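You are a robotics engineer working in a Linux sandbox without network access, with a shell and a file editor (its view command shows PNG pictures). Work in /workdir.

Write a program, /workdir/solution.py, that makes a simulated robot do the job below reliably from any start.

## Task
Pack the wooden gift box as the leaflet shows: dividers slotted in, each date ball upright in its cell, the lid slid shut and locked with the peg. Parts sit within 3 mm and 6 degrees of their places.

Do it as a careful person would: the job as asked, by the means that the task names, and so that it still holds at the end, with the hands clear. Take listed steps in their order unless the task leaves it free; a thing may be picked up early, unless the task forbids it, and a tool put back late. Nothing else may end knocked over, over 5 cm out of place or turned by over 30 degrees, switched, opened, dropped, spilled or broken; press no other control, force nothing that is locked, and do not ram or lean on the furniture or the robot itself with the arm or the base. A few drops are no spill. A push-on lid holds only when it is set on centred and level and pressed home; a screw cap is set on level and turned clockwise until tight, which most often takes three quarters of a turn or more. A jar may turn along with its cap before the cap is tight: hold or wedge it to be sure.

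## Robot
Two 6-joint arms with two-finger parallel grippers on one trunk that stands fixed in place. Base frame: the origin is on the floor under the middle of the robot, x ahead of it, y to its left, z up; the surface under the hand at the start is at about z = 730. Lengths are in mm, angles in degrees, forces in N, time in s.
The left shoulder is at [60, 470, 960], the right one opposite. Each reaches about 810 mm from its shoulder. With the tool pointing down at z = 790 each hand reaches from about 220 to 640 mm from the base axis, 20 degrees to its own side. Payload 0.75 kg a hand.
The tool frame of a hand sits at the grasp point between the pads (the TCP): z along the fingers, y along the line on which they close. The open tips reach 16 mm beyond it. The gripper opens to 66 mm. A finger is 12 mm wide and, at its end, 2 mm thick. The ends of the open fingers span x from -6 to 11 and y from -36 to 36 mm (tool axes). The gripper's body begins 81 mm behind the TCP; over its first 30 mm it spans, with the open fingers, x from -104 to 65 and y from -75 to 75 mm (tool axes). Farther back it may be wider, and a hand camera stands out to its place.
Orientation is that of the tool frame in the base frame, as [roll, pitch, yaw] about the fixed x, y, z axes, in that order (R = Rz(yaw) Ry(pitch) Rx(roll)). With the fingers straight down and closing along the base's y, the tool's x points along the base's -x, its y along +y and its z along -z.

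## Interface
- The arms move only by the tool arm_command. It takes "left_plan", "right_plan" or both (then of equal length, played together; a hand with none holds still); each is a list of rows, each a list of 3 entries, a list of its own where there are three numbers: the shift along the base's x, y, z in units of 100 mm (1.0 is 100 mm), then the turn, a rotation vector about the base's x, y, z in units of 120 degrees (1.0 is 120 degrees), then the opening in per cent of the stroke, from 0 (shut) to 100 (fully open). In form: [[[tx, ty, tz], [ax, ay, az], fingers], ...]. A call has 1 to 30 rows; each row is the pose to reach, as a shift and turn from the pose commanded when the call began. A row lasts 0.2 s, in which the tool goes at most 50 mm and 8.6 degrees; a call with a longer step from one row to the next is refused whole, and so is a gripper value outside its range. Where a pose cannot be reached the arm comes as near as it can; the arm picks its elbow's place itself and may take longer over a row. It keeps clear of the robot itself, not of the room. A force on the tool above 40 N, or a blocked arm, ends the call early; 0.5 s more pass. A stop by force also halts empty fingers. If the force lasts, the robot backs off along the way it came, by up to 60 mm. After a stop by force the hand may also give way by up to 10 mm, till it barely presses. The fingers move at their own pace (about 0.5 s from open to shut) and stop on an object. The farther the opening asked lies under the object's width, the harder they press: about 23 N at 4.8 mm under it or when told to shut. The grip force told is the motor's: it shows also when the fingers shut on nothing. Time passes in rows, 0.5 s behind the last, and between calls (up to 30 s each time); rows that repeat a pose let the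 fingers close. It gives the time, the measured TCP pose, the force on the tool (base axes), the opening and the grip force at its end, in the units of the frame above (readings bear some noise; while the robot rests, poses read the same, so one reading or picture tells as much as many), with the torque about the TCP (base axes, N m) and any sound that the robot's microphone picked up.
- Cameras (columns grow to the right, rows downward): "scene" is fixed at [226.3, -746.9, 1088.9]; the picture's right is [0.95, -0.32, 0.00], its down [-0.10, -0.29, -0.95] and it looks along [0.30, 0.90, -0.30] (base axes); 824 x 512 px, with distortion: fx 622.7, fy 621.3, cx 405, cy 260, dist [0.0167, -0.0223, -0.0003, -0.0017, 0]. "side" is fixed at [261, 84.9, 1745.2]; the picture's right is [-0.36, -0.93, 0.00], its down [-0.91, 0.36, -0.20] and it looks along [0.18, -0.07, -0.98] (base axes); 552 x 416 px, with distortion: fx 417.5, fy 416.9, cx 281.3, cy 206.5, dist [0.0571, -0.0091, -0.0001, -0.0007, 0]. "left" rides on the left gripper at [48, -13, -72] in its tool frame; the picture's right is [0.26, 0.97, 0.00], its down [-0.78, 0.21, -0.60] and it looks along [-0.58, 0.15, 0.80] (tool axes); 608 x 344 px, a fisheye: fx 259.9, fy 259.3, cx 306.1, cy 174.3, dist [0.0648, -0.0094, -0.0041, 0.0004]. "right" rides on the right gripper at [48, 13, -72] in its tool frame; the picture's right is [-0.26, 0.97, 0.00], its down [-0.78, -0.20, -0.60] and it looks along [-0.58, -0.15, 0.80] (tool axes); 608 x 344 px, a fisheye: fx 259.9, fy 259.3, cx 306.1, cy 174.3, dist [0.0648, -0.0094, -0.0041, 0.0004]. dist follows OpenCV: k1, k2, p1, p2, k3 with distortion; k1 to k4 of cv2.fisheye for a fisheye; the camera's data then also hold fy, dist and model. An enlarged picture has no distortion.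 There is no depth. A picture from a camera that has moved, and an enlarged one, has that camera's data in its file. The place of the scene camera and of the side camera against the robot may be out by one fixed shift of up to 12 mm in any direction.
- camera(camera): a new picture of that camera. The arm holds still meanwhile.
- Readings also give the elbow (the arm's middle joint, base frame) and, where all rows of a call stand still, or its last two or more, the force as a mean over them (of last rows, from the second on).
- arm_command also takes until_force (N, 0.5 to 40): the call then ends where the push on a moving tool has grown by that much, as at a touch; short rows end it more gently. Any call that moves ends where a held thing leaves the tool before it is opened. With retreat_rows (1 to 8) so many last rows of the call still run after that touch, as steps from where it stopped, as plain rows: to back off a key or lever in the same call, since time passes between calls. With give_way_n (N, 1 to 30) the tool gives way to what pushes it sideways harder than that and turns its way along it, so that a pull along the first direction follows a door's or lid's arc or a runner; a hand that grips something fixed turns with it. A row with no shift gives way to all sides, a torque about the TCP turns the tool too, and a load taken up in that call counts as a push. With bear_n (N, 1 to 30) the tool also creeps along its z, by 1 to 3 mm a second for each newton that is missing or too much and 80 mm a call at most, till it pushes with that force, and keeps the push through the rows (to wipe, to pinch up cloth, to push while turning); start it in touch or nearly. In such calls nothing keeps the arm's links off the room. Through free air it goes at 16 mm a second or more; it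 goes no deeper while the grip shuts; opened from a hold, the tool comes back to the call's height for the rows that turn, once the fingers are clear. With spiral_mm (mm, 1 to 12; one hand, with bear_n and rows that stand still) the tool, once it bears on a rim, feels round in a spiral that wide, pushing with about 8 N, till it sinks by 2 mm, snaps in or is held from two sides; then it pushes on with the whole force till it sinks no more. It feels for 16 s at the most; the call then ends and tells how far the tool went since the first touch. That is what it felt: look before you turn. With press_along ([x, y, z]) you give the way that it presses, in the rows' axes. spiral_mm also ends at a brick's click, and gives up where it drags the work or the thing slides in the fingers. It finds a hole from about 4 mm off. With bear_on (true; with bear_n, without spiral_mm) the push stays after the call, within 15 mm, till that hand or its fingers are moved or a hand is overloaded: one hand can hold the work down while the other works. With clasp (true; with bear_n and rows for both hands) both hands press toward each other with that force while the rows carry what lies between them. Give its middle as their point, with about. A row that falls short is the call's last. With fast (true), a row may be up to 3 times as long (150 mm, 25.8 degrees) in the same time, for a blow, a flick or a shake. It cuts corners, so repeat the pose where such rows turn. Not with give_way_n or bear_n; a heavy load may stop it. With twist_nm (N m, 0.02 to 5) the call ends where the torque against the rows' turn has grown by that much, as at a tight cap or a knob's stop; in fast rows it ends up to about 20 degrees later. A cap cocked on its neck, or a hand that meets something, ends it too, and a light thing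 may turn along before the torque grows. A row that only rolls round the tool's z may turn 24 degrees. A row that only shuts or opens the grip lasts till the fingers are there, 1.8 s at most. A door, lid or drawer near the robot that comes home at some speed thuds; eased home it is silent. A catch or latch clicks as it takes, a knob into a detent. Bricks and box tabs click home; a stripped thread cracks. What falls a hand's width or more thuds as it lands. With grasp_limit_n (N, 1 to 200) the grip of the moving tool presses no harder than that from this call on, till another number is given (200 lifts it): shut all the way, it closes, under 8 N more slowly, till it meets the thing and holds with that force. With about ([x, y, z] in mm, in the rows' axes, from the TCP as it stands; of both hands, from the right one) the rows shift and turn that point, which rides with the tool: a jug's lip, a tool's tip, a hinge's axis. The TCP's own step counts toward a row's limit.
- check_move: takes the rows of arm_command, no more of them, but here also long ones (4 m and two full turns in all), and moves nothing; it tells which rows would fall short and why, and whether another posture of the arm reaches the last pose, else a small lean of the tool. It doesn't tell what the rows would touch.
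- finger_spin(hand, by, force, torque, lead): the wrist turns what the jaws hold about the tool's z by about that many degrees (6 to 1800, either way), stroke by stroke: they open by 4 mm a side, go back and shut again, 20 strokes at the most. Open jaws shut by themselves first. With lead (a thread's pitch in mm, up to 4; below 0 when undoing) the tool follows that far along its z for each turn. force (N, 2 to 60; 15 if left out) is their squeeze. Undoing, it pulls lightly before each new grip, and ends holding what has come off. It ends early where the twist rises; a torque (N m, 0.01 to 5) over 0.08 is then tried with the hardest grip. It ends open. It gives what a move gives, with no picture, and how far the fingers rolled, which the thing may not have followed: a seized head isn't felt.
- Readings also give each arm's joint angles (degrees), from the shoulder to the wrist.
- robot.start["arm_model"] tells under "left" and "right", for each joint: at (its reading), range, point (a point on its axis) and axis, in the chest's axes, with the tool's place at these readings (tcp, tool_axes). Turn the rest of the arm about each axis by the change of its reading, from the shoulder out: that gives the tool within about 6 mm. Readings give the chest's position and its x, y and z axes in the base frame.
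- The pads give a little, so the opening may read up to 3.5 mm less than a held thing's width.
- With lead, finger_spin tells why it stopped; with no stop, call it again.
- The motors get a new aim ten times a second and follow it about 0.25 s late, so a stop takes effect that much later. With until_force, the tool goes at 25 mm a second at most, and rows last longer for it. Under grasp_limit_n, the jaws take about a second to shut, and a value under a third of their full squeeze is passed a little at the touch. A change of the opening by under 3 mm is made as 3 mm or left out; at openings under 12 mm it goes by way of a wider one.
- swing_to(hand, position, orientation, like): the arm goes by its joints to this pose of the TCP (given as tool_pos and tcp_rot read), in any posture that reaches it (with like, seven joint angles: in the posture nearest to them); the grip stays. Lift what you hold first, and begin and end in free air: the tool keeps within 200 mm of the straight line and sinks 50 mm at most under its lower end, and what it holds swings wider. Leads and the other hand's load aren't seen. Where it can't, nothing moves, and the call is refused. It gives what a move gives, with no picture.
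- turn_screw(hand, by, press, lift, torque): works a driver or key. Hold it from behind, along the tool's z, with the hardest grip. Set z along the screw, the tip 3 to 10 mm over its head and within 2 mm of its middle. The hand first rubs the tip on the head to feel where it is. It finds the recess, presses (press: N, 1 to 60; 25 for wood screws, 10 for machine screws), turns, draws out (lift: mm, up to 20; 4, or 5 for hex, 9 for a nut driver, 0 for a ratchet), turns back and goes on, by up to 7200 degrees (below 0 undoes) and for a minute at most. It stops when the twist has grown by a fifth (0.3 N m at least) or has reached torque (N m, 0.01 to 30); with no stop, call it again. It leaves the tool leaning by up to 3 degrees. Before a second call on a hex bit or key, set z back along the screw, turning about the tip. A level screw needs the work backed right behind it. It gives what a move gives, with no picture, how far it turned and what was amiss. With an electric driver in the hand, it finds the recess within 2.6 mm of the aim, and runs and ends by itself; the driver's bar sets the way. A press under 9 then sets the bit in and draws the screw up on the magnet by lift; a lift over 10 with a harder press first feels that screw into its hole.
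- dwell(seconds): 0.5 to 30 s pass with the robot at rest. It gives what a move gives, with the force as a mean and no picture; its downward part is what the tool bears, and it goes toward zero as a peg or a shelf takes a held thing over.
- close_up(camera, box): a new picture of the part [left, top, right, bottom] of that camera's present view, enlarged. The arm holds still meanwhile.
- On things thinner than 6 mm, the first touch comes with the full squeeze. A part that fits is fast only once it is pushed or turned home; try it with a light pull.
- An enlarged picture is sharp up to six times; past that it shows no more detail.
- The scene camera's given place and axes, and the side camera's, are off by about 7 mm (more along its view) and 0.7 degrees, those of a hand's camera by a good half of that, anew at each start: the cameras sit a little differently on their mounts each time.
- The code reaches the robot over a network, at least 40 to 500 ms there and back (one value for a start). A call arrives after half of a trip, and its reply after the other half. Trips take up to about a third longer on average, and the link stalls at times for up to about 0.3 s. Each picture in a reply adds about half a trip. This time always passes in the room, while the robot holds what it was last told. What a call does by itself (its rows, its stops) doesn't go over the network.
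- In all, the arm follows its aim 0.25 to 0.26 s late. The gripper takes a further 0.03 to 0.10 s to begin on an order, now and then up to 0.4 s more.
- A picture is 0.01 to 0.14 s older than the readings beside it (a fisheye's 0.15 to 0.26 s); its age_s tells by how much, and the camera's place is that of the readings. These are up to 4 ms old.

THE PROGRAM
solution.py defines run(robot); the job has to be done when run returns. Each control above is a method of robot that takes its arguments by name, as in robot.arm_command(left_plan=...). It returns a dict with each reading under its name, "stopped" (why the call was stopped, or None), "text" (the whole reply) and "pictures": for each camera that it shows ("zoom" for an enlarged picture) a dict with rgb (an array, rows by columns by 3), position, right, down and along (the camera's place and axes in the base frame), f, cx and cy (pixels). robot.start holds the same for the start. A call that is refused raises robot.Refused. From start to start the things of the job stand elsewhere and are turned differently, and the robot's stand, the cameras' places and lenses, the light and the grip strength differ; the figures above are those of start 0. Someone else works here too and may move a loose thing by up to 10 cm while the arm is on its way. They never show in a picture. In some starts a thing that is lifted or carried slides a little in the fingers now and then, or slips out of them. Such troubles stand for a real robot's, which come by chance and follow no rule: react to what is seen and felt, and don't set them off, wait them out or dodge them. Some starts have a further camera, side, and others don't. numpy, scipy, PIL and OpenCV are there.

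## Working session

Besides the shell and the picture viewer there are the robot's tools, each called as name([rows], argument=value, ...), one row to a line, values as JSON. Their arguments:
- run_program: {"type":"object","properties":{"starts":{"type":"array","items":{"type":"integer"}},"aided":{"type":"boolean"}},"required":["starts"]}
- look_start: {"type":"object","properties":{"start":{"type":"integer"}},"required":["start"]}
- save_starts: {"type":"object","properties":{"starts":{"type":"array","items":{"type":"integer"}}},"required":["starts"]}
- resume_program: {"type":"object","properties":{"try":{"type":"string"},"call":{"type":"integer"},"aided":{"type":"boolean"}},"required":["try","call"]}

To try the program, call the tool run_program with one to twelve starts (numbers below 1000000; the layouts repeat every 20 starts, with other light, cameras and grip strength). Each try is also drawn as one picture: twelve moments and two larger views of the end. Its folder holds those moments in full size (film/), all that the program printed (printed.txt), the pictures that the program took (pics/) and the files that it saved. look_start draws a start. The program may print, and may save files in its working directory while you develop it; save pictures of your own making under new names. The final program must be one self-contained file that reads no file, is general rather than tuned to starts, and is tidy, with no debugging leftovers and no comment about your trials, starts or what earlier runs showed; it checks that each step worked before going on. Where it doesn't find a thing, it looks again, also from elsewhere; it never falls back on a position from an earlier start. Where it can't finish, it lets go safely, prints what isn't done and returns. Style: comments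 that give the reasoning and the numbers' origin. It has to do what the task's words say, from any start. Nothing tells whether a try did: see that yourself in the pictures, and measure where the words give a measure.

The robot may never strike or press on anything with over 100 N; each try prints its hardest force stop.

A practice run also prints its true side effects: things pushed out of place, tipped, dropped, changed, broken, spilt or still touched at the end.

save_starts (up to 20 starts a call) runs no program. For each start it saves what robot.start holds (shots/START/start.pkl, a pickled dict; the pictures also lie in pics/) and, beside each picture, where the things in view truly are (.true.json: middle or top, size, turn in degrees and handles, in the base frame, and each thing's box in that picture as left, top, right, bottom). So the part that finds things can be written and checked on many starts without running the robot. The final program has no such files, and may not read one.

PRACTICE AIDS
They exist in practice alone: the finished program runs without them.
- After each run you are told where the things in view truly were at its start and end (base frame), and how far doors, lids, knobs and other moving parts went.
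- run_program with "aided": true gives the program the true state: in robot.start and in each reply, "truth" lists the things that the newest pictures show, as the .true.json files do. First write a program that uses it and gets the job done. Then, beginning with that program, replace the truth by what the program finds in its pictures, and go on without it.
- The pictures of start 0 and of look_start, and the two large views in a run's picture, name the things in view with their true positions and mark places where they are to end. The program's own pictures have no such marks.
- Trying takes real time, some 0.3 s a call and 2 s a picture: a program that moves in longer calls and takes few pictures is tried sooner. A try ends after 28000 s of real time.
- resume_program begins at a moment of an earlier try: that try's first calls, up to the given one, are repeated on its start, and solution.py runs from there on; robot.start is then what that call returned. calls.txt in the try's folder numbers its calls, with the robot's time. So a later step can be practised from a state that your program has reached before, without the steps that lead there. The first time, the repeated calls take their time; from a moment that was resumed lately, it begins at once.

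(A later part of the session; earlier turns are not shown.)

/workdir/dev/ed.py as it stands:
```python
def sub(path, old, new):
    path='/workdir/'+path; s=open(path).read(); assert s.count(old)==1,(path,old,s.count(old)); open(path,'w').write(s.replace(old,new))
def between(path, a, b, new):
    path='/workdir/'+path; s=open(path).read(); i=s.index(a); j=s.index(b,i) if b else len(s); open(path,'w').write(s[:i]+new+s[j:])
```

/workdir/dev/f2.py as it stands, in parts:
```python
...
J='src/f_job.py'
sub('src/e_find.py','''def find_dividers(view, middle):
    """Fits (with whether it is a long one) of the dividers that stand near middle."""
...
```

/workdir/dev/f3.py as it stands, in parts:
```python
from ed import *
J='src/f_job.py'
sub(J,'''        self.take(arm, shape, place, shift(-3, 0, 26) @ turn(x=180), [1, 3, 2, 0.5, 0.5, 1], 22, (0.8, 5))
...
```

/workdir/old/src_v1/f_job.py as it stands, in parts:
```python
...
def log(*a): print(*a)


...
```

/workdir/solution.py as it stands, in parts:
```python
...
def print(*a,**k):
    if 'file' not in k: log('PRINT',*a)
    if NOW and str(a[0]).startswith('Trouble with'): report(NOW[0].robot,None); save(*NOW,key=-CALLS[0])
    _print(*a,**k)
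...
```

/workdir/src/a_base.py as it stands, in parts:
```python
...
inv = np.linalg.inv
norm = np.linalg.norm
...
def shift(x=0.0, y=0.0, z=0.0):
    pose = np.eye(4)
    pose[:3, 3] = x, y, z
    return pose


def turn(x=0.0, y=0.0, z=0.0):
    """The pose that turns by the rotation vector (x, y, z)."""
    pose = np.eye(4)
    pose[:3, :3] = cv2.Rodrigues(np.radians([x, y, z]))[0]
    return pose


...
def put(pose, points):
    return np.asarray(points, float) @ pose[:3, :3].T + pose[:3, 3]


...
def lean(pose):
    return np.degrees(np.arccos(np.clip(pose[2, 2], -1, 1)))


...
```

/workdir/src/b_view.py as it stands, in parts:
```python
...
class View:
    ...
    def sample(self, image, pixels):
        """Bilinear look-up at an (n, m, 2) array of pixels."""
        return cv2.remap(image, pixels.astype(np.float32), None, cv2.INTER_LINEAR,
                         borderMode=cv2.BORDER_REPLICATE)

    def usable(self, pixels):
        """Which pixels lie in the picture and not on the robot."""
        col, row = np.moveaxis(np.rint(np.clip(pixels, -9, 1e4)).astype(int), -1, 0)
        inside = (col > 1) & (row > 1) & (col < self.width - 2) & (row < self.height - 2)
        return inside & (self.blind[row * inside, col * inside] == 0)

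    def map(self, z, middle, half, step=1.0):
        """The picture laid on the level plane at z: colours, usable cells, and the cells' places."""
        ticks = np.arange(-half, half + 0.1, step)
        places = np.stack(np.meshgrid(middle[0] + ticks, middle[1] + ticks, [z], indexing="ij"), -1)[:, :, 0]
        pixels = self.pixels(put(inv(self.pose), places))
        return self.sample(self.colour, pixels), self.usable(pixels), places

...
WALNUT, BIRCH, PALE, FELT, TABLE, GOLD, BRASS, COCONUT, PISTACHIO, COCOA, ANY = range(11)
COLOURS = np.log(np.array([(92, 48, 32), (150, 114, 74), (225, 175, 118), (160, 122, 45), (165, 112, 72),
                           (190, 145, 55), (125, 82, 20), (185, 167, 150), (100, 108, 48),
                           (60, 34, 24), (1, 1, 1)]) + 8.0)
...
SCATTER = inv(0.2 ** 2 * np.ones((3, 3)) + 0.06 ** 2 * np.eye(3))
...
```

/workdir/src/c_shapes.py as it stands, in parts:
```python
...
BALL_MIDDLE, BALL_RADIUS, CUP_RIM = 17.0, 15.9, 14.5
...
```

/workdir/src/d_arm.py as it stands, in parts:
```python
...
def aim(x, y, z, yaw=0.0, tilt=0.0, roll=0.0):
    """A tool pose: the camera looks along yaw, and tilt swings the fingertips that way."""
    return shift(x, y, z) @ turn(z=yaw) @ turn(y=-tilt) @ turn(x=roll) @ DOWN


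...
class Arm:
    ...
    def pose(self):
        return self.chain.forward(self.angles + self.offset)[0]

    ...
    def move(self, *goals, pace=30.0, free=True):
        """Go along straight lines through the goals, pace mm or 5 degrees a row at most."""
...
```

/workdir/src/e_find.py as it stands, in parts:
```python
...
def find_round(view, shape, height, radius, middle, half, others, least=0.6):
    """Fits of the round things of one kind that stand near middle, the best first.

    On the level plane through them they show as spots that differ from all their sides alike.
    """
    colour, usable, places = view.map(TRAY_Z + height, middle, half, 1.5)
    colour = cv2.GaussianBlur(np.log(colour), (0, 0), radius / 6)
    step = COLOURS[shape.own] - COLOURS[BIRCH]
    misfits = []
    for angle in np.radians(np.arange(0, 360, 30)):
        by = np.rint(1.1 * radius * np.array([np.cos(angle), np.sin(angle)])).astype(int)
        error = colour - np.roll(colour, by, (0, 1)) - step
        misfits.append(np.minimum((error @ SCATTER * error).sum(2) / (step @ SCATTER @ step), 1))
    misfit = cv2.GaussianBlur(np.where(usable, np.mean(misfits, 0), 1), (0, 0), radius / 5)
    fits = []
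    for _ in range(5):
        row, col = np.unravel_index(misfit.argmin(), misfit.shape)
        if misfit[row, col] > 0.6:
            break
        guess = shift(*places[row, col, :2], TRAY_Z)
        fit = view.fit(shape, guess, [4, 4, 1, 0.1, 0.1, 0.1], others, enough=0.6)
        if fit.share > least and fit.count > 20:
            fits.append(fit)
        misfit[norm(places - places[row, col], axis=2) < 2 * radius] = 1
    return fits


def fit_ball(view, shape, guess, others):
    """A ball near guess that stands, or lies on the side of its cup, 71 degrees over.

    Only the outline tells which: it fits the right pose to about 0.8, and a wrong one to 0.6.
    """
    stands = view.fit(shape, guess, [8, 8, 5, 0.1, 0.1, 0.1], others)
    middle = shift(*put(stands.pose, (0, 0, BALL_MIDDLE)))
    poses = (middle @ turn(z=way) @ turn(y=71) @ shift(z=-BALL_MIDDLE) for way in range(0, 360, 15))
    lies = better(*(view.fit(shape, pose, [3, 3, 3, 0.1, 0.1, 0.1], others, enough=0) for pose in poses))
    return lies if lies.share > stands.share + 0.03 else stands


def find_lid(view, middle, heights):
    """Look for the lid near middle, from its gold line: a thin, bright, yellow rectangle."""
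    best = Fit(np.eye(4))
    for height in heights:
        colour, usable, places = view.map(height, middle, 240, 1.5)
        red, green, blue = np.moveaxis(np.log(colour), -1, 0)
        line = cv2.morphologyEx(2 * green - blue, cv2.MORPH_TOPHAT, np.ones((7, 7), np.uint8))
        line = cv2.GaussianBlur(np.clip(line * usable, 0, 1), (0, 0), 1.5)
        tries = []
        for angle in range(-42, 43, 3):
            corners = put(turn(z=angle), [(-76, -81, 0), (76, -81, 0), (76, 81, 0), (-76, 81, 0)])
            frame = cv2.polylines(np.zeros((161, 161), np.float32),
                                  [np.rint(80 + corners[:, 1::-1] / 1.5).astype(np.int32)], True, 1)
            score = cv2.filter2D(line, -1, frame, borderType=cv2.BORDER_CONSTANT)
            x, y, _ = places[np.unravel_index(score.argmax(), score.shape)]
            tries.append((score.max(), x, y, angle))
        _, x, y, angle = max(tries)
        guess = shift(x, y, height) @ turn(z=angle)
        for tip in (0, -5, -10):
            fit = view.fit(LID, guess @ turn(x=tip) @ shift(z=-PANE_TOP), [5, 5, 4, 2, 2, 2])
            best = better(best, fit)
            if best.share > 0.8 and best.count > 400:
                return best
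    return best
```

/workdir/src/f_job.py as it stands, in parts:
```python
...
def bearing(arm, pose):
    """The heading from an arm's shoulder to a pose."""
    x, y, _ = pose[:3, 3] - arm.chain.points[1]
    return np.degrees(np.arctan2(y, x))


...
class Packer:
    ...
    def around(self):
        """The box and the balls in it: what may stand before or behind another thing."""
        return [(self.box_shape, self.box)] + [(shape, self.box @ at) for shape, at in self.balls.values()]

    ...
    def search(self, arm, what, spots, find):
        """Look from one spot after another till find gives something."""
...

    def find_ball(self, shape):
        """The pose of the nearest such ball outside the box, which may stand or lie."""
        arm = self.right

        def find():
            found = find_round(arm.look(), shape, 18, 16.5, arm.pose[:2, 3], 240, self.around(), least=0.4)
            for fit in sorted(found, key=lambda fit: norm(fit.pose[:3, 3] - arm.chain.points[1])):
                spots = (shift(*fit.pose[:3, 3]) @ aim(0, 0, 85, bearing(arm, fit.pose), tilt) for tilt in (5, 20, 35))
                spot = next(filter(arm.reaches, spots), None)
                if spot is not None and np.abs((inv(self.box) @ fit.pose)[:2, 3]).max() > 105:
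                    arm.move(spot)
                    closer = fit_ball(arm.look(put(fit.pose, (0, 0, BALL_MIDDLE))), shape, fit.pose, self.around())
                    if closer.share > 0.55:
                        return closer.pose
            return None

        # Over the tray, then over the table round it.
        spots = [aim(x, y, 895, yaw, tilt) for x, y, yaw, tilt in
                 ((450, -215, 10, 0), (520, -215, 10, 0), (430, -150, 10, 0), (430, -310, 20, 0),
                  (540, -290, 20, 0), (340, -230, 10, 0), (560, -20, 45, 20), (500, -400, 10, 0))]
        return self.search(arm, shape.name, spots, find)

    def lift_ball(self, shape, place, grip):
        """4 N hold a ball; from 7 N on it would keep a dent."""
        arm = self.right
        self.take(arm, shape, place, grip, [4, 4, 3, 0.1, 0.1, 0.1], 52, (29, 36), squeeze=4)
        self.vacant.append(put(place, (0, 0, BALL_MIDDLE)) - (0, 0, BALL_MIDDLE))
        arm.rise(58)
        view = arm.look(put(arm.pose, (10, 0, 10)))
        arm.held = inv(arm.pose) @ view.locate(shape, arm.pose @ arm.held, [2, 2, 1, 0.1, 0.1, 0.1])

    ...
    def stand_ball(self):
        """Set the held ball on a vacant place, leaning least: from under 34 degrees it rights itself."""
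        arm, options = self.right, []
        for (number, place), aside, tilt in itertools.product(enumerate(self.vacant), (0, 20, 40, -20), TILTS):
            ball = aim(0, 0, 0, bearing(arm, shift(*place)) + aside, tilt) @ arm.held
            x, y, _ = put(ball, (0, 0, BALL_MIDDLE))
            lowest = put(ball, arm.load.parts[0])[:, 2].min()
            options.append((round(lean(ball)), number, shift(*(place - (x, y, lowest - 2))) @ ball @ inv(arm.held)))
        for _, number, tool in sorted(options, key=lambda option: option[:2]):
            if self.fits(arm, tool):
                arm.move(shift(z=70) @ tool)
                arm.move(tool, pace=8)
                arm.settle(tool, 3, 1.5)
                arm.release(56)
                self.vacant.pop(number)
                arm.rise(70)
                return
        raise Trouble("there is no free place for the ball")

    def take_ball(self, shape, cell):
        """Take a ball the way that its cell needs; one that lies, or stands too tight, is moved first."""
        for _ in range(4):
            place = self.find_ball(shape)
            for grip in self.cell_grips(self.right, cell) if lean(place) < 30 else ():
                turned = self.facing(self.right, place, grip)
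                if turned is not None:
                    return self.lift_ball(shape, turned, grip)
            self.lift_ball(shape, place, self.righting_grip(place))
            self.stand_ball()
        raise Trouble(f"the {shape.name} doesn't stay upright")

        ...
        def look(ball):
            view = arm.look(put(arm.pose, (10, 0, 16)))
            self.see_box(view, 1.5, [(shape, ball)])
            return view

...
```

```bash
cd /workdir && cat dev/h5.py dev/topple.py dev/survey.py dev/lib.py dev/rec.py dev/rs.sh dev/mk.sh dev/res.py dev/snap.py
```

```text
from lib import *
def outline_misfits(view, shape, middle, turns):
    sight = middle - view.pose[:3, 3]
    angles = np.radians(np.arange(0, 360, 7.5))
    waves = np.c_[np.cos(angles), np.sin(angles), np.ones_like(angles)]
    outward = waves[:, :2] @ np.linalg.svd(sight[None])[2][1:]
    ticks = np.arange(9, 29, 0.2)
    pixels = view.pixels(put(inv(view.pose), middle + outward[:, None] * ticks[:, None]))
    colour = np.log(view.sample(view.colour, pixels))
    step = COLOURS[shape.own] - COLOURS[BIRCH]
    level = (colour - np.median(colour[:, -20:], axis=(0, 1))) @ SCATTER @ step / (step @ SCATTER @ step)
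    seen = ticks[np.cumsum(level.clip(0, 1) - 0.45, 1).argmax(1)]
    cups = np.array([put(pose, shape.parts[0] - (0, 0, BALL_MIDDLE)) for pose in turns])
    cups /= 1 + cups @ sight[:, None] / (sight @ sight)
    support = (cups @ outward.T).max(1).clip(BALL_RADIUS)
    error = (support[:, None] / (outward @ outward.T).clip(0.01)).min(2) - seen
    weights = view.usable(pixels).all(1) & (abs(seen-18)<6)
    error = error[:,weights]; waves=waves[weights]
    error -= error @ waves @ np.linalg.pinv(waves)
    return np.minimum(error ** 2, 2).mean(1)
H=[(0,0)]+[(l,w) for l in (71,90,107,125,140,160) for w in range(0,360,10)]+[(180,0)]
T=[turn(z=w)@turn(y=l) for l,w in H]
if __name__=='__main__':
  S=snaps(sys.argv[1])[1:]
  for a,b in zip(S[::2],S[1::2]):
    t=a.tag[0]; shape=Ball([f for f,n in NAMES.items() if n[:6]==t['name'][:6]][0]); c=np.array(t['centre'])+(1,-1,0); t0=time.time(); R=[]
    for v in (a,b):
        s=v.fit(shape,shift(*c)@shift(z=-17),[6,6,2,.1,.1,.1]); R.append(outline_misfits(v,shape,put(s.pose,(0,0,17)),T))
    R=np.array(R); o=np.argsort(R.sum(0))[:4]
    print(t['name'][:6],t['tilt'],'upright',R[:,0],[(H[k],R[:,k].round(2).tolist()) for k in o],'%.1fs'%(time.time()-t0))

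def topple(robot,job,centre,flavour,way,rng,at=None):
    arm=job.right; shape=Ball(flavour); arm.asked=STROKE
    place=shift(centre[0]+4,centre[1]-2,740); dest=place if at is None else shift(*at)
    for _ in range(3000):
        grip=ball_grip(0,rng.choice([-20,-10,0,20,35]),rng.choice([-20,0,20])); pl=job.facing(arm,place,grip) 
        tool=aim(0,0,0,bearing(arm,dest)+rng.uniform(-60,60),rng.choice([-20,-10,0,20,35]),rng.choice([-25,0,25])); ball=tool@inv(grip)
        d=np.degrees(np.arctan2(ball[1,2],ball[0,2]))
        if lean(ball)<45 or abs((d-way+180)%360-180)>20 or pl is None: continue
        ball=shift(*(dest[:3,3]+(0,0,23)-put(ball,(0,0,17))))@ball
        if arm.reaches(ball@grip): break
    else: _print('no way',centre,way); return
    arm.move(shift(z=80)@pl@grip); job.lift_ball(shape,pl,grip); job.vacant.pop()
    arm.carry(shift(z=60)@ball); arm.carry(ball,pace=10); arm.release(60); arm.rise(80)
_steps=Packer.steps
def steps_(job):
    S=_steps(job); name,step=S[7]
    def first():
        if not hasattr(job,'toppled'):
            job.toppled=1; rng=np.random.default_rng(1); T=[t for t in job.robot.camera(camera='scene')['truth'] if 'ball' in t['name']]
            for k,way,at in PLAN:
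                t=T[k]; fl=[f for f,n in NAMES.items() if n[:6]==t['name'][:6]][0]
                try: topple(job.robot,job,t['centre'],fl,way,rng,at)
                except Trouble as e: _print('topple',e); job.right.load=None; job.right.grip(60); job.right.rise(80)
            _print([(t['name'][:5],t['centre'],t['tilt']) for t in job.robot.camera(camera='scene')['truth'] if t['tilt']])
        step()
    S[7]=name,first; return S
Packer.steps=steps_

def survey(robot,job):
    arm=job.right; arm.asked=STROKE
    arm.move(aim(450,-215,895,10)); snap(arm,'far')
    for t in [t for t in robot.camera(camera='scene')['truth'] if 'ball' in t['name']]:
        c=np.array(t['centre'])+(1,-1,0); P=shift(c[0],c[1],c[2]-16)
        for side in (-45,45):
            spot=next(filter(arm.reaches,(P@turn(z=bearing(arm,P))@aim(5,side,85,0,tilt) for tilt in (5,20,35))),None)
            if spot is None: continue
            arm.move(spot); snap(arm,(t,side,'zoom'),c,344)
import glob,pickle,sys,time,json,os,hashlib
sys.path.insert(0,'/workdir/dev')
for f in sorted(glob.glob('/workdir/src/[a-y]_*.py')): exec(compile(open(f).read(),f,'exec'))
from mont import mont
np.set_printoptions(precision=2,suppress=True,linewidth=200)
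def pic(path):
    d=json.load(open(path.replace('.png','.json'))); d['rgb']=cv2.imread(path)[:,:,::-1].copy(); return View(d)
def unpack(p):
    cls=globals()[p[0]]; s=cls.__new__(cls); s.__dict__.update(p[1]); return s
class Run:
    def __init__(s,name):
        s.dir=sorted(glob.glob(f"/workdir/runs/{name}*"))[0]; s.fits=pickle.load(open(s.dir+'/out.pkl','rb'))['fits']
        idx=s.dir+'/index.json'
        if not os.path.exists(idx): json.dump({hashlib.md5(np.ascontiguousarray(cv2.imread(f)[:,:,::-1])).hexdigest():f for f in glob.glob(s.dir+'/pics/*.png')},open(idx,'w'))
        s.index=json.load(open(idx))
    def __getitem__(s,k):
        d=s.fits[k]; v=pic(s.index[d['md5']]); v.pose=d['pose']; v.hands=[(unpack(a),p) for a,p in d['hands']]
        v.shape=unpack(d['shape']); v.others=[(unpack(a),p) for a,p in d['others']]; v.prior=d['prior']; v.fitted=d['fit']; v.doubt=d['doubt']; v.by=d['by']; v.share=d['share']; v.call=d['call']
        return v
def show(v,items=None,w=400,gain=1.2,crop=None):
    im=np.clip(v.rgb*gain,0,255).astype(np.uint8); x0=y0=0
    if crop: x0,y0,x1,y1=[int(c*n) for c,n in zip(crop,(v.width,v.height)*2)]; im=im[y0:y1,x0:x1]
    scale=w/im.shape[1]; im=np.ascontiguousarray(cv2.resize(im,None,fx=scale,fy=scale,interpolation=cv2.INTER_CUBIC if scale>1 else cv2.INTER_AREA))
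    b=inv(v.pose); oth=[(s,b@p) for s,p in getattr(v,'others',[])+v.hands]
    for shape,T in ([(v.shape,v.fitted)] if items is None else items):
        P,px,n,st=shape.edges(v,b@T,oth)
        if not len(P): continue
        off,found=edge_offsets(v,px,n,st,2)
        for u,ok in zip((px-[x0,y0]+.5)*scale-.5,found&(abs(off)<1)):
            if 0<=u[0]<im.shape[1]-1 and 0<=u[1]<im.shape[0]-1: im[int(round(u[1])),int(round(u[0]))]=(0,255,255) if ok else (255,0,255)
    return im
def fitw(im,w): return cv2.resize(im,(w,int(im.shape[0]*w/im.shape[1])),interpolation=cv2.INTER_AREA)
def snaps(name):
    R=Run(name); out=[]
    for d in pickle.load(open(R.dir+'/snaps.pkl','rb')):
        v=pic(R.index[d['md5']]); v.pose=d['pose']; v.tool=d['tool']; v.hands=[(hand_shape(d['opening']),d['tool'])]; v.truth=d['truth']; v.tag=d['tag']; out.append(v)
    return out
def rehand(v):
    h,T=v.hands[0]
    if len(h.low)==16: v.hands=[(hand_shape(2*(1-h.high[0,1])),T)]
    return v
def dots(v,items=None,w=600,gain=1.3):
    im=np.ascontiguousarray(cv2.resize(np.clip(v.rgb*gain,0,255).astype(np.uint8),(w,w*v.height//v.width))); b=inv(v.pose)
    for shape,T in ([(v.shape,v.fitted)] if items is None else items):
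        P,px,n,st=shape.edges(v,b@T,[(s,b@p) for s,p in getattr(v,'others',[])+v.hands])
        if not len(P): continue
        off,found=edge_offsets(v,px,n,st,2)
        for u,ok in zip((px+.5)*w/v.width-.5,found&(abs(off)<1)): cv2.circle(im,tuple(int(round(c)) for c in u),1,(0,255,255) if ok else (255,0,255),-1)
    return im


# ======== development harness
import pickle,base64,traceback,hashlib,sys,zlib,time as _time
np.set_printoptions(precision=1,suppress=True,linewidth=200)
REC=[]; MOVES=[]; CALLS=[0]; LOG=open('log.txt','w'); CLOCK=[0]; SHAPES={}
def log(*a): print(CALLS[0],*a,file=LOG); LOG.flush()
class Counted:
    def __init__(s,r): s.r=r; s.start=r.start; s.Refused=r.Refused
    def __getattr__(s,n):
        f=getattr(s.r,n)
        def g(**k):
            CALLS[0]+=1; r=f(**k); CLOCK[0]=r.get('clock',CLOCK[0])
            if r.get('stopped'): log('STOP',n,r['stopped'])
            t=r.get('text','')
            for l in t.split('\n'):
                if 'sound' in l.lower() or 'heard' in l.lower(): log('SOUND',l[:200])
            if 'truth' in r and r['truth']: TRUTH[:]=r['truth']
            return r
        return g
TRUTH=[]
def caller():
    f=sys._getframe(2); out=[]
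    while f and len(out)<2:
        if f.f_code.co_name not in('locate','see_box','see_load','<listcomp>','<genexpr>','run','persist','exp'): out.append(f.f_code.co_name)
        f=f.f_back
    return '<'.join(out)
def pack(sh): return SHAPES.setdefault(id(sh),(sh,(type(sh).__name__,sh.__dict__)))[1]
_fit=View.fit
def fit_(self,shape,prior,doubt,others=(),enough=0.75):
    f=_fit(self,shape,prior,doubt,others,enough); c=caller(); name=getattr(shape,'name','fingers')
    if not hasattr(self,'md5'): self.md5=hashlib.md5(np.ascontiguousarray(self.rgb)).hexdigest()
    REC.append(dict(call=CALLS[0],md5=self.md5,pose=self.pose,shape=pack(shape),prior=prior,doubt=doubt,fit=f.pose,share=f.share,count=f.count,others=[(pack(s),p) for s,p in others],hands=[(pack(s),p) for s,p in self.hands],by=c))
    log(f'#{len(REC)-1}',c,name.replace(' ','_'),'%.2f'%f.share,f.count,gap(inv(prior)@f.pose,np.eye(4)),'@',f.pose[:3,3]); return f
View.fit=fit_
_grip=Arm.grip
def grip_(self,opening,**k): _grip(self,opening,**k); log('grip',self.side,round(opening,1),'->',self.opening,self.reply[self.side+'_grasp_force'])
Arm.grip=grip_
_follow=Arm.follow
def follow_(self,path,free=True):
    want=self.chain.forward(path[-1]+self.offset)[0]; was=self.pose
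    b0,p0,a0=self.bias.copy(),self.play.copy(),self.angles
    _follow(self,path,free); MOVES.append((self.side,a0,np.array(path[-3:]),b0,p0,self.angles,free,bool(self.load))); log('  move',self.side[0],caller(),want[:3,3],'by %.1f'%norm(gap(want,was)[:3]),'miss',gap(self.pose,want)[:3],'F',np.array(self.reply[self.side+'_contact_force']))
Arm.follow=follow_
def small(v):
    return dict(rgb=np.zeros((v.height,v.width,3),np.uint8),f=v.focal[0],fy=v.focal[1],cx=v.centre[0]+.5*v.fisheye,cy=v.centre[1]+.5*v.fisheye,dist=v.dist,model='fisheye' if v.fisheye else '',position=v.pose[:3,3],right=v.pose[:3,0],down=v.pose[:3,1],along=v.pose[:3,2])
def save(job,index,key=None):
    st={k:v for k,v in job.__dict__.items() if k not in('left','right','arms','robot','box_shape','balls')}
    st['balls']={k:(s.own,p) for k,(s,p) in job.balls.items()}
    for A in job.arms:
        d={k:v for k,v in A.__dict__.items() if k not in('robot','chain','whole','reply')}; d['load']=A.load and pack(A.load); d['chain']=A.chain.__dict__; d['whole']=small(A.whole); d['reply']={k:v for k,v in A.reply.items() if k not in('pictures','text','truth')}; st[A.side]=d
    st['calls']=CALLS[0]; st['index']=index
    st['again']=key is not None
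    STATES[key or index]=(CALLS[0],base64.b64encode(zlib.compress(pickle.dumps(st))).decode())
STATES={}
def unpack(p):
    cls=globals()[p[0]]; s=cls.__new__(cls); s.__dict__.update(p[1]); return s
NOW=[]
def restore(robot,txt):
    st=pickle.loads(zlib.decompress(base64.b64decode(txt))); job=Packer.__new__(Packer); CALLS[0]=st.pop('calls'); index=st.pop('index')
    for side in ('left','right'):
        d=st.pop(side); A=Arm.__new__(Arm); A.__dict__.update(d); A.robot=robot; A.load=d['load'] and unpack(d['load']); A.chain=Chain.__new__(Chain); A.chain.__dict__.update(d['chain']); A.whole=View(d['whole']); setattr(job,side,A)
    job.vacant=[]; job.pegged=job.left.slipped=False; job.right.__dict__.setdefault('slipped',False)
    job.__dict__.update(st); job.robot=robot; job.arms=(job.left,job.right); job.build([]); job.balls={k:(Ball(o),p) for k,(o,p) in job.balls.items()}
    return job,index
_print=print
def print(*a,**k):
    if 'file' not in k: log('PRINT',*a)
    if NOW and str(a[0]).startswith('Trouble with'): report(NOW[0].robot,None); save(*NOW,key=-CALLS[0])
    _print(*a,**k)
def run(robot):
    robot=Counted(robot); job,index=restore(robot,STATE) if 'STATE' in globals() else (Packer(robot),0)
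    try:
        if 'exp' in globals(): return exp(robot,job)
        steps=job.steps()
        if 'PATCH' in globals():
            r=robot.dwell(seconds=.5)
            for a in job.arms: a.read(r); a.command=a.chain.forward(a.angles+a.bias)[0]; a.asked=a.opening
            job.__dict__.update(PATCH,again=1)
        if job.__dict__.pop('again',0): job.recover()
        for k in range(index,min(len(steps),globals().get('UNTIL',99))):
            save(job,k); NOW[:]=job,k
            log('STEP',k,steps[k][0],'t=%d'%CLOCK[0])
            if not job.persist(*steps[k]):
                print('Not done from',k,steps[k][0]); job.let_go(); break
            if 16<=k<17: report(robot,False)
            if k==0: log('CAL',job.left.offset,job.right.offset)
            if 'balls' in steps[k][0]: log('BALLS',{c:(p[:2,3]-(53*c[0],59*c[1])).round(1).tolist() for c,(s,p) in job.balls.items()})
        else:
            if not any(a.load for a in job.arms): save(job,k+1)
    except Exception: traceback.print_exc(limit=-3,file=sys.stdout)
    finally:
        try: report(robot)
        except Exception: traceback.print_exc(limit=-1,file=sys.stdout)
        pickle.dump(dict(fits=REC,moves=MOVES,states=STATES),open('out.pkl','wb'))
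def report(robot,end=True):
    if not robot.start.get('truth'): return
    T={}
    for cam in ('scene','left','right')[:3 if end else 1]:
        for t in robot.camera(camera=cam).get('truth') or []: T[t['name'],tuple(t['centre'])]=t
    T=list(T.values()); log('TRUTHS',[(t['name'],t['centre'],t['yaw'],t['tilt']) for t in T])
    if end is None: return
    b=[t for t in T if 'box' in t['name']][0]; yaw=(b['yaw']+45)%90-45; B=shift(*b['centre'][:2],730)@turn(z=yaw)@shift(y=-2.5); out=[]
    for t in T:
        p=put(inv(B),t['centre']); n=t['name']
        if 'ball' in n: r,c=round(p[0]/53),round(p[1]/59); e=p-(53*r,59*c,22); n=n[:4]+'%+d%+d'%(r,c)
        elif 'long' in n: e=p-(np.sign(p[0])*26.5,0,18); n='long'
        elif 'short' in n: e=p-(0,np.sign(p[1])*29.5,18); n='short'
        elif 'lid' in n: e=p-(0,5.5,53); n='lid'
        elif 'peg' in n: e=p-(-53.3,98,54); n='peg'
        else: continue
        out.append('%s %.1f,%.1f,%.0f%s'%(n,*e,' T%d'%t['tilt'] if t['tilt'] else ''))
    log('RESULT box',b['centre'][:2],yaw,' | '.join(sorted(out)))
#!/bin/bash
# rs.sh run step [extra.py] -> solution.py resuming before that step
(cat /workdir/src/[a-y]_*.py /workdir/dev/rec.py; python3 -c "
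import pickle,sys
c,t=pickle.load(open('/workdir/runs/$1/out.pkl','rb'))['states'][$2]; print('STATE=%r'%t); print('resume at call',c,file=sys.stderr)"; shift 2; [ -n "$1" ] && cat "$@") > /workdir/solution.py
#!/bin/bash
# mk.sh [extra.py] -> solution.py = library + harness (+ extra)
cat /workdir/src/[a-y]_*.py /workdir/dev/rec.py "$@" > /workdir/solution.py
import sys,glob,re,numpy as np
for d in sorted(glob.glob('/workdir/runs/%s_*'%sys.argv[1]),key=lambda d:int(d.split('start')[1])):
    L=open(d+'/log.txt').read().split('\n'); out=[]
    for l in L:
        if 'RESULT' in l:
            it=re.findall(r'(\w+[+-]?\d?[+-]?\d?) (-?[\d.]+),(-?[\d.]+),(-?\d+)( T\d+)?',l.split(']',1)[1])
            e={n:np.hypot(float(x),float(y)) for n,x,y,z,t in it if n[-1].isdigit() and np.hypot(float(x),float(y))<30}
            if e: w=max(e,key=e.get); out.append('%s %.1f'%(w[4:],e[w]))
    B=[l for l in L if 'BALLS' in l]; m=''
    if B: b=eval(B[-1].split('BALLS')[1]); w=max(b,key=lambda k:np.hypot(*b[k])); m='own %s %.1f'%(w,np.hypot(*b[w]))
    print(d.split('_')[1],m,'| truth',' > '.join(out),'| centred',sum('centre_ball' in l and '#' in l and 'set_ball' not in l and 'look' not in l for l in L),'| stops',[l[:3]+l[-75:-45] for l in L if ' STOP' in l],'| sounds',sum('SOUND' in l for l in L))
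SNAPS=[]
def snap(arm,tag,at=None,size=344):
    v=arm.look(at,size); T=list(TRUTH)
    SNAPS.append(dict(tag=tag,md5=hashlib.md5(np.ascontiguousarray(v.rgb)).hexdigest(),pose=v.pose,tool=arm.pose,opening=arm.opening,truth=T)); pickle.dump(SNAPS,open('snaps.pkl','wb')); return v
def tell(robot,word,cam='scene'):
    T=robot.camera(camera=cam).get('truth') or []
    _print(CALLS[0],[(t['name'][:5],[int(c) for c in t['centre']],int(t['yaw']),t['tilt']) for t in T if word in t['name']])
```

```bash
cd /workdir/dev && ls ../runs | tail -20 && sed -i 's/for l in (71,90,107,125,140,160) for w in range(0,360,10)\]+\[(180,0)\]/for l in (71,107,131) for w in range(0,360,10)]/' h5.py && python3 h5.py 039_start44
```

```text
031_start36
032_start40
033_start44
034_start33
034_start36
034_start43
034_start44
034_start45
034_start46
034_start47
034_start48
034_start49
034_start50
034_start51
034_start52
035_start45
036_start48
037_start50
038_start44
039_start44
coconu 107 upright [0.46 0.77] [((107, 140), [0.19, 0.19]), ((131, 130), [0.38, 0.17]), ((107, 130), [0.27, 0.31]), ((107, 150), [0.33, 0.4])] 0.5s
coconu 0 upright [0.19 0.13] [((0, 0), [0.19, 0.13]), ((131, 10), [0.42, 0.14]), ((131, 20), [0.38, 0.2]), ((71, 20), [0.29, 0.41])] 0.1s
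coconu 107 upright [0.54 0.5 ] [((107, 230), [0.34, 0.35]), ((107, 220), [0.35, 0.38]), ((131, 220), [0.18, 0.73]), ((107, 210), [0.42, 0.58])] 0.3s
pistac 107 upright [0.46 0.44] [((107, 310), [0.29, 0.14]), ((107, 320), [0.42, 0.23]), ((107, 300), [0.43, 0.24]), ((131, 110), [0.56, 0.17])] 0.3s
pistac 71 upright [0.42 0.34] [((71, 60), [0.12, 0.28]), ((71, 50), [0.36, 0.32]), ((71, 70), [0.38, 0.36]), ((131, 30), [0.35, 0.41])] 0.3s
pistac 0 upright [0.06 0.12] [((0, 0), [0.06, 0.12]), ((131, 0), [0.3, 0.22]), ((131, 10), [0.26, 0.27]), ((131, 350), [0.36, 0.23])] 0.1s
cocoa  0 upright [0.08 0.2 ] [((0, 0), [0.08, 0.2]), ((131, 20), [0.2, 0.21]), ((131, 10), [0.28, 0.17]), ((131, 0), [0.41, 0.18])] 0.2s
cocoa  106 upright [0.6  1.12] [((107, 130), [0.3, 0.73]), ((107, 120), [0.42, 0.64]), ((131, 120), [0.53, 0.63]), ((107, 140), [0.43, 0.79])] 0.3s
cocoa  107 upright [0.45 0.59] [((107, 40), [0.07, 0.68]), ((107, 50), [0.25, 0.61]), ((131, 90), [0.62, 0.34]), ((131, 80), [0.53, 0.46])] 0.4s
```

```bash
cd /workdir && cat > /tmp/e1.py <<'EOF'
import sys; sys.path.insert(0,'/workdir/dev')
from ed import *
between('src/e_find.py','def fit_ball(','def find_lid(','''# A ball stands, or has rolled onto the side of its cup, onto the cup's rim, or beyond that.
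ON_ITS_SIDE = 71
POSTURES = [np.eye(4)] + [turn(z=way) @ turn(y=over) for over in (ON_ITS_SIDE, 107, 131)
                          for way in range(0, 360, 10)]


def posture_misfits(view, shape, middle):
    """Mean squared distance (mm) of the outline of the ball round middle from that of each posture."""
    sight = middle - view.pose[:3, 3]
    angles = np.radians(np.arange(0, 360, 7.5))
    waves = np.c_[np.cos(angles), np.sin(angles), np.ones_like(angles)]
    outward = waves[:, :2] @ np.linalg.svd(sight[None])[2][1:]
    # Along each spoke the outline lies where the ball's colour gives way to the ground's.
    ticks = np.arange(9, 29, 0.2)
    pixels = view.pixels(put(inv(view.pose), middle + outward[:, None] * ticks[:, None]))
    colour = np.log(view.sample(view.colour, pixels))
    step = COLOURS[shape.own] - COLOURS[BIRCH]
    level = (colour - np.median(colour[:, -20:], axis=(0, 1))) @ SCATTER @ step / (step @ SCATTER @ step)
    seen = ticks[np.cumsum(level.clip(0, 1) - 0.45, 1).argmax(1)]
    cups = np.array([put(posture, shape.parts[0] - (0, 0, BALL_MIDDLE)) for posture in POSTURES])
    cups /= 1 + cups @ sight[:, None] / (sight @ sight)
    support = (cups @ outward.T).max(1).clip(BALL_RADIUS)
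    expected = (support[:, None] / (outward @ outward.T).clip(0.01)).min(2)
    good = view.usable(pixels).all(1) & (abs(seen - 18) < 6)
    if good.sum() < 24:
        return np.zeros(len(POSTURES))
    # What a shift or a change of size would explain says nothing about the posture.
    error, waves = (expected - seen)[:, good], waves[good]
    return np.minimum((error - error @ waves @ np.linalg.pinv(waves)) ** 2, 2).mean(1)


''')
between('src/f_job.py','    def find_ball(','    def lift_ball(','''    def see_ball(self, shape, place):
        """The pose of a ball that stands or lies near place, from two sides; None if there is none."""
        arm, misfits, view = self.right, 0, None
        for side in (-45, 45):
            over = shift(*place[:3, 3]) @ turn(z=bearing(arm, place))
            spot = next(filter(arm.reaches, (over @ aim(5, side, 85, 0, tilt) for tilt in (5, 20, 35))), None)
            if spot is not None:
                arm.move(spot)
                view = arm.look(put(place, (0, 0, BALL_MIDDLE)))
                place = view.fit(shape, place, [7, 7, 4, 0.1, 0.1, 0.1], self.around()).pose
                misfits += posture_misfits(view, shape, put(place, (0, 0, BALL_MIDDLE)))
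        if view is None:
            return None
        # Only a ball that has fallen lies, so a near tie goes to standing.
        print("MISFIT", shape.name, misfits[0].round(2), misfits[1:].min().round(2), misfits[1:].argmin(), file=LOG)
        misfits[0] -= 0.2
        place = shift(*put(place, (0, 0, BALL_MIDDLE))) @ POSTURES[misfits.argmin()] @ shift(z=-BALL_MIDDLE)
        fit = view.fit(shape, place, [3, 3, 3, 0.1, 0.1, 0.1], self.around())
        return fit.pose if fit.share > 0.45 else None

    def find_ball(self, shape):
        """The pose of the nearest such ball outside the box."""
        arm = self.right

        def find():
            found = find_round(arm.look(), shape, 18, 16.5, arm.pose[:2, 3], 240, self.around(), least=0.3)
            places = [fit.pose for fit in found if np.abs((inv(self.box) @ fit.pose)[:2, 3]).max() > 105]
            places.sort(key=lambda place: norm(place[:3, 3] - arm.chain.points[1]))
            return next((pose for pose in map(partial(self.see_ball, shape), places) if pose is not None), None)

        # Over the tray, then over the table round it.
        spots = [aim(x, y, 895, yaw, tilt) for x, y, yaw, tilt in
                 ((450, -215, 10, 0), (520, -215, 10, 0), (430, -150, 10, 0), (430, -310, 20, 0),
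                  (540, -290, 20, 0), (340, -230, 10, 0), (560, -20, 45, 20), (500, -400, 10, 0))]
        return self.search(arm, shape.name, spots, find)

''')
sub('src/f_job.py','''        """Set the held ball on a vacant place, leaning least: from under 34 degrees it rights itself."""''','''        """Set the held ball on a vacant place, upright or else on its side, for a second round.

        From a lean of under 34 degrees it rights itself.
        """''')
sub('src/f_job.py','''            options.append((round(lean(ball)), number, shift(*(place - (x, y, lowest - 2))) @ ball @ inv(arm.held)))''','''            rank = round(lean(ball) if lean(ball) < 30 else 30 + abs(lean(ball) - ON_ITS_SIDE))
            options.append((rank, number, shift(*(place - (x, y, lowest - 2))) @ ball @ inv(arm.held)))''')
sub('src/f_job.py','''        for _ in range(4):
            place = self.find_ball(shape)''','''        for _ in range(5):
            place = self.find_ball(shape)''')
EOF
python3 /tmp/e1.py && grep -n "fit_ball" src/*.py; dev/rs.sh 038_start44 7 <(echo "UNTIL=17; PATCH={}"); grep -n "STEP 7\|PRINT\|TRUTHS" runs/038_start44/log.txt | cut -c1-200 | head
```

```text
1:212 STEP 7 a coconut ball t=0
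322:386 PRINT Trouble with a coconut ball: the coconut ball isn't seen where it should be.
323:387 TRUTHS [('wooden gift box', [380.0, 33.0, 757.0], -90.0, 0), ('long divider', [407.0, 31.0, 748.0], -90.0, 0), ('short divider', [380.0, 1.0, 748.0], 0.0, 0), ('long divider', [354.0, 30.0, 74
369:407 PRINT Trouble with a coconut ball: the coconut ball isn't seen where it should be.
370:408 TRUTHS [('wooden gift box', [380.0, 33.0, 757.0], -90.0, 0), ('long divider', [407.0, 31.0, 748.0], -90.0, 0), ('short divider', [380.0, 1.0, 748.0], 0.0, 0), ('long divider', [354.0, 30.0, 74
420:431 PRINT Trouble with a coconut ball: the coconut ball isn't seen where it should be.
421:432 TRUTHS [('wooden gift box', [380.0, 33.0, 757.0], -90.0, 0), ('long divider', [407.0, 31.0, 748.0], -90.0, 0), ('short divider', [380.0, 1.0, 748.0], 0.0, 0), ('long divider', [354.0, 30.0, 74
471:456 PRINT Trouble with a coconut ball: the right arm was stopped: the coconut ball has slipped out.
472:457 TRUTHS [('wooden gift box', [380.0, 33.0, 757.0], -90.0, 0), ('long divider', [407.0, 31.0, 748.0], -90.0, 0), ('short divider', [380.0, 1.0, 748.0], 0.0, 0), ('long divider', [354.0, 30.0, 74
528:481 PRINT Trouble with a coconut ball: the coconut ball isn't seen where it should be.resume at call 212
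```

resume_program(try="038_start44", call=292, aided=true)

```text
start 44: the program ran to its end; ended at 511 s after 52 calls; force stops 0; side effects: none; picture: runs/040_start44/film.png
truly, at the start (base frame, mm): wooden gift box middle [535.0, 20.0, 757.0], turned -99.0 degrees; long divider middle [403.0, 321.0, 752.0], turned -95.0 degrees; short divider middle [340.0, 327.0, 752.0], turned -95.0 degrees; long divider middle [435.0, 318.0, 752.0], turned -95.0 degrees; short divider middle [371.0, 324.0, 752.0], turned -95.0 degrees; coconut date ball middle [431.0, -158.0, 756.0], turned -89.0 degrees; coconut date ball middle [432.0, -228.0, 756.0], turned -89.0 degrees; coconut date ball middle [434.0, -298.0, 756.0], turned -89.0 degrees; pistachio date ball middle [506.0, -157.0, 756.0], turned -89.0 degrees; pistachio date ball middle [507.0, -227.0, 756.0], turned -89.0 degrees; pistachio date ball middle [509.0, -297.0, 756.0], turned -89.0 degrees; cocoa date ball middle [581.0, -156.0, 756.0], turned -89.0 degrees; cocoa date ball middle [582.0, -226.0, 756.0], turned -89.0 degrees; cocoa date ball middle [584.0, -296.0, 756.0], turned -89.0 degrees; sliding window lid middle [554.0, 307.0, 757.0], turned -95.0 degrees; brass peg middle [369.0, -315.0, 760.0], turned -89.0 degrees
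truly, at the end (base frame, mm): wooden gift box middle [381.0, 33.0, 757.0], turned -90.0 degrees; long divider middle [407.0, 31.0, 748.0], turned -90.0 degrees; short divider middle [381.0, 2.0, 748.0], turned 0.0 degrees; long divider middle [354.0, 31.0, 748.0], turned -90.0 degrees; short divider middle [381.0, 61.0, 748.0], turned 0.0 degrees; coconut date ball middle [421.0, -158.0, 756.0], turned -129.0 degrees; coconut date ball middle [432.0, -228.0, 756.0], turned -89.0 degrees; coconut date ball middle [454.0, -314.0, 756.0], turned -7.0 degrees; pistachio date ball middle [522.0, -170.0, 756.0], turned -158.0 degrees; pistachio date ball middle [515.0, -221.0, 757.0], turned -48.0 degrees; pistachio date ball middle [509.0, -297.0, 756.0], turned -89.0 degrees; cocoa date ball middle [581.0, -156.0, 756.0], turned -89.0 degrees; cocoa date ball middle [577.0, -217.0, 756.0], turned -157.0 degrees; cocoa date ball middle [607.0, -286.0, 756.0], turned -45.0 degrees; sliding window lid middle [556.0, 307.0, 757.0], turned -95.0 degrees; brass peg middle [369.0, -314.0, 760.0], turned -89.0 degrees
Trouble with a coconut ball: the right arm doesn't reach [ 438. -309.  898.].
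Trouble with a coconut ball: the right arm doesn't reach [ 438. -309.  865.].
Trouble with a coconut ball: the right arm doesn't reach [ 438. -309.  865.].
Trouble with a coconut ball: the right arm doesn't reach [ 438. -309.  865.].
Trouble with a coconut ball: the right arm doesn't reach [ 439. -309.  865.].
Not done from 7 a coconut ball
Traceback (most recent call last):
  File "solution.py", line 1802, in get_clear
    arm.rise(865 - arm.pose[2, 3])
    ~~~~~~~~^^^^^^^^^^^^^^^^^^^^^^
  File "solution.py", line 758, in rise
    self.move(shift(z=by) @ self.pose, pace=15)
    ~~~~~~~~~^^^^^^^^^^^^^^^^^^^^^^^^^^^^^^^^^^
  File "solution.py", line 721, in move
    raise Trouble(f"the {self.side} arm doesn't reach {goal[:3, 3].round()}")
<run_path>.Trouble: the right arm doesn't reach [ 439. -309.  865.]
```

```bash
cd /workdir && grep -v "^[0-9]* #" runs/040_start44/log.txt | cut -c1-170 | head -50; python3 - <<'EOF'
import pickle,numpy as np
np.set_printoptions(precision=1,suppress=True)
m=pickle.load(open('/workdir/runs/040_start44/out.pkl','rb'))['moves']
for x in m[-3:]: print(x[0],x[5])
import json,glob
s=pickle.load(open(sorted(glob.glob('/workdir/shots/*/start.pkl'))[0],'rb')); print(s['arm_model']['right']['range'])
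EOF
```

```text
214 grip left 66.0 -> 65.7 0.1
215 grip right 66.0 -> 65.7 0.0
216   move r move<rise [ 587.4 -288.9  865. ] by 20.0 miss [-0.5 -0.3  2.6] F [-4.1 -2.2 -4.1]
219   move l move<search [400. 138. 910.] by 215.8 miss [-0.8  0.1  2.1] F [ 0.3 -1.2  1.4]
221 grip left 66.0 -> 65.7 0.1
222 grip right 66.0 -> 65.7 0.0
224 STEP 7 a coconut ball t=471
225   move r move<search [ 450. -215.  895.] by 50.6 miss [-1.7  0.3 -2.9] F [-7.9 -3.6 -2.4]
227   move r move<see_ball [ 455.8 -349.7  825.9] by 150.5 miss [ 1.1  0.5 -3.8] F [-1.4  0.  -4.1]
229   move r move<see_ball [ 418.  -268.4  831.9] by 90.2 miss [2.3 1.1 1.6] F [ 6.1  3.2 -1.6]
MISFIT coconut ball 1.01 0.7 58
231   move r move<take [ 429.2 -311.4  815.9] by 48.3 miss [-0.9 -1.6 -1.8] F [ 1.1 -1.3 -3.6]
233   move r move<take [ 431.2 -310.8  769.3] by 45.0 miss [3.6 0.6 2.7] F [ 0.4  1.5 -0.2]
234   move r move<settle [ 431.2 -310.8  769.3] by 4.5 miss [ 0.6 -0.1  0.3] F [-1.2 -0.6 -2.5]
236 grip right 0 -> 31.9 4.1
237   move r move<rise [ 433.5 -311.6  828.6] by 58.0 miss [ 1.   0.7 -0.8] F [ 1.5  1.7 -3.1]
239   move r move<stand_ball [ 436.5 -308.5  841.5] by 14.1 miss [ -4.2  -3.  -15.2] F [ 0.  -0.3 -4.8]
240   move r move<stand_ball [ 436.5 -308.5  771.5] by 55.0 miss [ 0.3  1.1 46.1] F [2.  1.2 4.2]
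241   move r move<settle [ 436.5 -308.5  771.5] by 46.1 miss [ 0.3  0.9 47.7] F [ 1.8 -0.1  4.9]
242   move r move<settle [ 436.5 -308.5  771.5] by 47.8 miss [ 0.7 -0.  49.5] F [-1.7  0.8  3.6]
243   move r move<settle [ 436.5 -308.5  771.5] by 49.5 miss [ 0.1 -0.4 51.6] F [-2.8  0.9  5.4]
244   move r move<settle [ 436.5 -308.5  771.5] by 51.6 miss [-0.1 -0.5 52.7] F [-3.2  0.5  3.5]
245   move r move<settle [ 436.5 -308.5  771.5] by 52.7 miss [ 1.1 -0.5 55.7] F [-5.8  0.5  6.5]
246 grip right 56 -> 55.9 0.1
246 PRINT Trouble with a coconut ball: the right arm doesn't reach [ 438. -309.  898.].
247 TRUTHS [('wooden gift box', [381.0, 33.0, 757.0], -90.0, 0), ('long divider', [407.0, 31.0, 748.0], -90.0, 0), ('short divider', [381.0, 2.0, 748.0], 0.0, 0), ('long 
248 grip left 66.0 -> 65.7 0.1
249 grip right 63.9 -> 63.8 0.1
249 PRINT Trouble with a coconut ball: the right arm doesn't reach [ 438. -309.  865.].
250 TRUTHS [('wooden gift box', [381.0, 33.0, 757.0], -90.0, 0), ('long divider', [407.0, 31.0, 748.0], -90.0, 0), ('short divider', [381.0, 2.0, 748.0], 0.0, 0), ('long 
251 grip left 66.0 -> 65.7 0.1
252 grip right 66.0 -> 63.8 0.0
252 PRINT Trouble with a coconut ball: the right arm doesn't reach [ 438. -309.  865.].
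253 TRUTHS [('wooden gift box', [381.0, 33.0, 757.0], -90.0, 0), ('long divider', [407.0, 31.0, 748.0], -90.0, 0), ('short divider', [381.0, 2.0, 748.0], 0.0, 0), ('long 
254 grip left 66.0 -> 65.7 0.1
255 grip right 66.0 -> 63.8 0.0
255 PRINT Trouble with a coconut ball: the right arm doesn't reach [ 438. -309.  865.].
256 TRUTHS [('wooden gift box', [381.0, 33.0, 757.0], -90.0, 0), ('long divider', [407.0, 31.0, 748.0], -90.0, 0), ('short divider', [381.0, 2.0, 748.0], 0.0, 0), ('long 
257 grip left 66.0 -> 65.7 0.0
258 grip right 66.0 -> 63.8 0.1
258 PRINT Trouble with a coconut ball: the right arm doesn't reach [ 439. -309.  865.].
259 TRUTHS [('wooden gift box', [381.0, 33.0, 757.0], -90.0, 0), ('long divider', [407.0, 31.0, 748.0], -90.0, 0), ('short divider', [381.0, 2.0, 748.0], 0.0, 0), ('long 
259 PRINT Not done from 7 a coconut ball
260 grip left 66.0 -> 65.7 0.0
261 grip right 66.0 -> 63.8 0.1
264 TRUTHS [('wooden gift box', [381.0, 33.0, 757.0], -90.0, 0), ('long divider', [407.0, 31.0, 748.0], -90.0, 0), ('short divider', [381.0, 2.0, 748.0], 0.0, 0), ('long 
264 RESULT box [381.0, 33.0] 0.0 coco+1-3 -13.0,-11.5,4 T107 | coco+1-4 -2.0,-22.5,4 | coco+1-6 20.0,9.5,4 T131 | coco+4-3 -12.0,-9.5,4 | coco+4-4 -16.0,-11.5,4 T107 | co
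right [   6.7   23.9  139.3  132.4   47.5 -175.3]
right [   6.3   24.2  139.2  131.5   48.6 -175.3]
right [   5.4   24.5  138.8  129.9   50.2 -175.2]
[[-175.0, 175.0], [-104.0, 70.0], [0.0, 0.0], [2.0, 178.0], [-175.0, 175.0], [-105.0, 126.0], [-175.0, 175.0]]
```

```bash
cd /workdir && python3 - <<'EOF'
import pickle,numpy as np
np.set_printoptions(precision=1,suppress=True)
m=pickle.load(open('/workdir/runs/040_start44/out.pkl','rb'))['moves']
for x in m: print(x[0],x[1],'->',x[2][-1],'got',x[5])
EOF
sed -n '/^23[789]/p' runs/040_start44/calls.txt | cut -c1-300; grep -n "" runs/040_start44/calls.txt | sed -n '315,325p' | cut -c1-300
```

```text
right [ 27.7  52.6  51.4 -25.8  81.4 -13.9] -> [ 27.7  51.3  50.  -25.6  83.8 -15.1] got [ 27.7  50.8  50.3 -25.7  83.7 -14.9]
left [ 18.2   9.4 105.7   0.1  64.6 -71.4] -> [ 43.3  26.5  81.1   2.7  71.5 -44.5] got [ 43.3  26.1  81.3   2.8  71.4 -44.7]
right [28.9 21.8 93.9 -0.2 66.1 18.9] -> [32.6 26.4 84.6  1.3 68.6 19.1] got [32.7 26.6 84.9  1.3 68.5 19. ]
right [32.7 26.6 84.9  1.3 68.5 19. ] -> [ 16.1  21.7 108.    2.1  44.9 -11.1] got [ 16.   22.5 107.6   2.2  44.9 -11.3]
right [ 16.   22.5 107.6   2.2  44.9 -11.3] -> [ 29.1  20.6 108.4   0.5  45.6   3. ] got [ 29.1  20.7 107.8   0.5  45.9   3.3]
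right [ 29.1  20.7 107.8   0.5  45.9   3.3] -> [  16.2   15.2  132.9   94.7   12.6 -116.9] got [  16.1   15.3  133.2   96.8   12.6 -119. ]
right [  16.1   15.3  133.2   96.8   12.6 -119. ] -> [  16.2   24.4  132.3  126.8   15.7 -150. ] got [  16.2   24.3  131.8  126.2   15.4 -149.7]
right [  16.2   24.3  131.8  126.2   15.4 -149.7] -> [  16.2   24.4  132.3  126.8   15.7 -150. ] got [  16.2   24.4  132.1  125.9   15.5 -149.3]
right [  16.2   24.3  132.2  128.2   15.4 -151.3] -> [  16.2   13.2  132.    84.4   12.3 -106.3] got [  16.3   13.5  131.8   85.    12.2 -106.5]
right [  16.3   13.5  131.8   85.    12.2 -106.5] -> [ 22.6  21.8 103.9   1.3  53.9  -4.1] got [ 16.6  13.5 131.1  72.8  12.2 -93.2]
right [ 16.6  13.5 131.1  72.8  12.2 -93.2] -> [ 22.6  30.5 105.9   1.3  43.2  -4.1] got [   8.8   23.3  139.2  135.5   43.3 -174.8]
right [   8.8   23.3  139.2  135.5   43.3 -174.8] -> [ 22.6  30.5 105.9   1.3  43.2  -4.1] got [   8.3   23.6  139.3  135.1   44.9 -175.8]
right [   8.3   23.6  139.3  135.1   44.9 -175.8] -> [ 22.6  30.5 105.9   1.3  43.2  -4.1] got [   7.5   23.8  139.2  133.7   46.2 -175.6]
right [   7.5   23.8  139.2  133.7   46.2 -175.6] -> [ 22.6  30.5 105.9   1.3  43.2  -4.1] got [   6.7   23.9  139.3  132.4   47.5 -175.3]
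right [   6.7   23.9  139.3  132.4   47.5 -175.3] -> [ 22.6  30.5 105.9   1.3  43.2  -4.1] got [   6.3   24.2  139.2  131.5   48.6 -175.3]
right [   6.3   24.2  139.2  131.5   48.6 -175.3] -> [ 22.6  30.5 105.9   1.3  43.2  -4.1] got [   5.4   24.5  138.8  129.9   50.2 -175.2]
237 345.8 s arm_command
238 348.3 s arm_command
239 352.6 s arm_command
315:315 485.5 s close_up
316:316 488.4 s arm_command
317:317 490.7 s arm_command
318:318 490.8 s close_up
319:319 491.7 s arm_command
320:320 493.4 s arm_command
321:321 494.2 s arm_command
322:322 495.0 s arm_command
323:323 495.8 s arm_command
324:324 496.5 s arm_command
325:325 497.3 s arm_command
```

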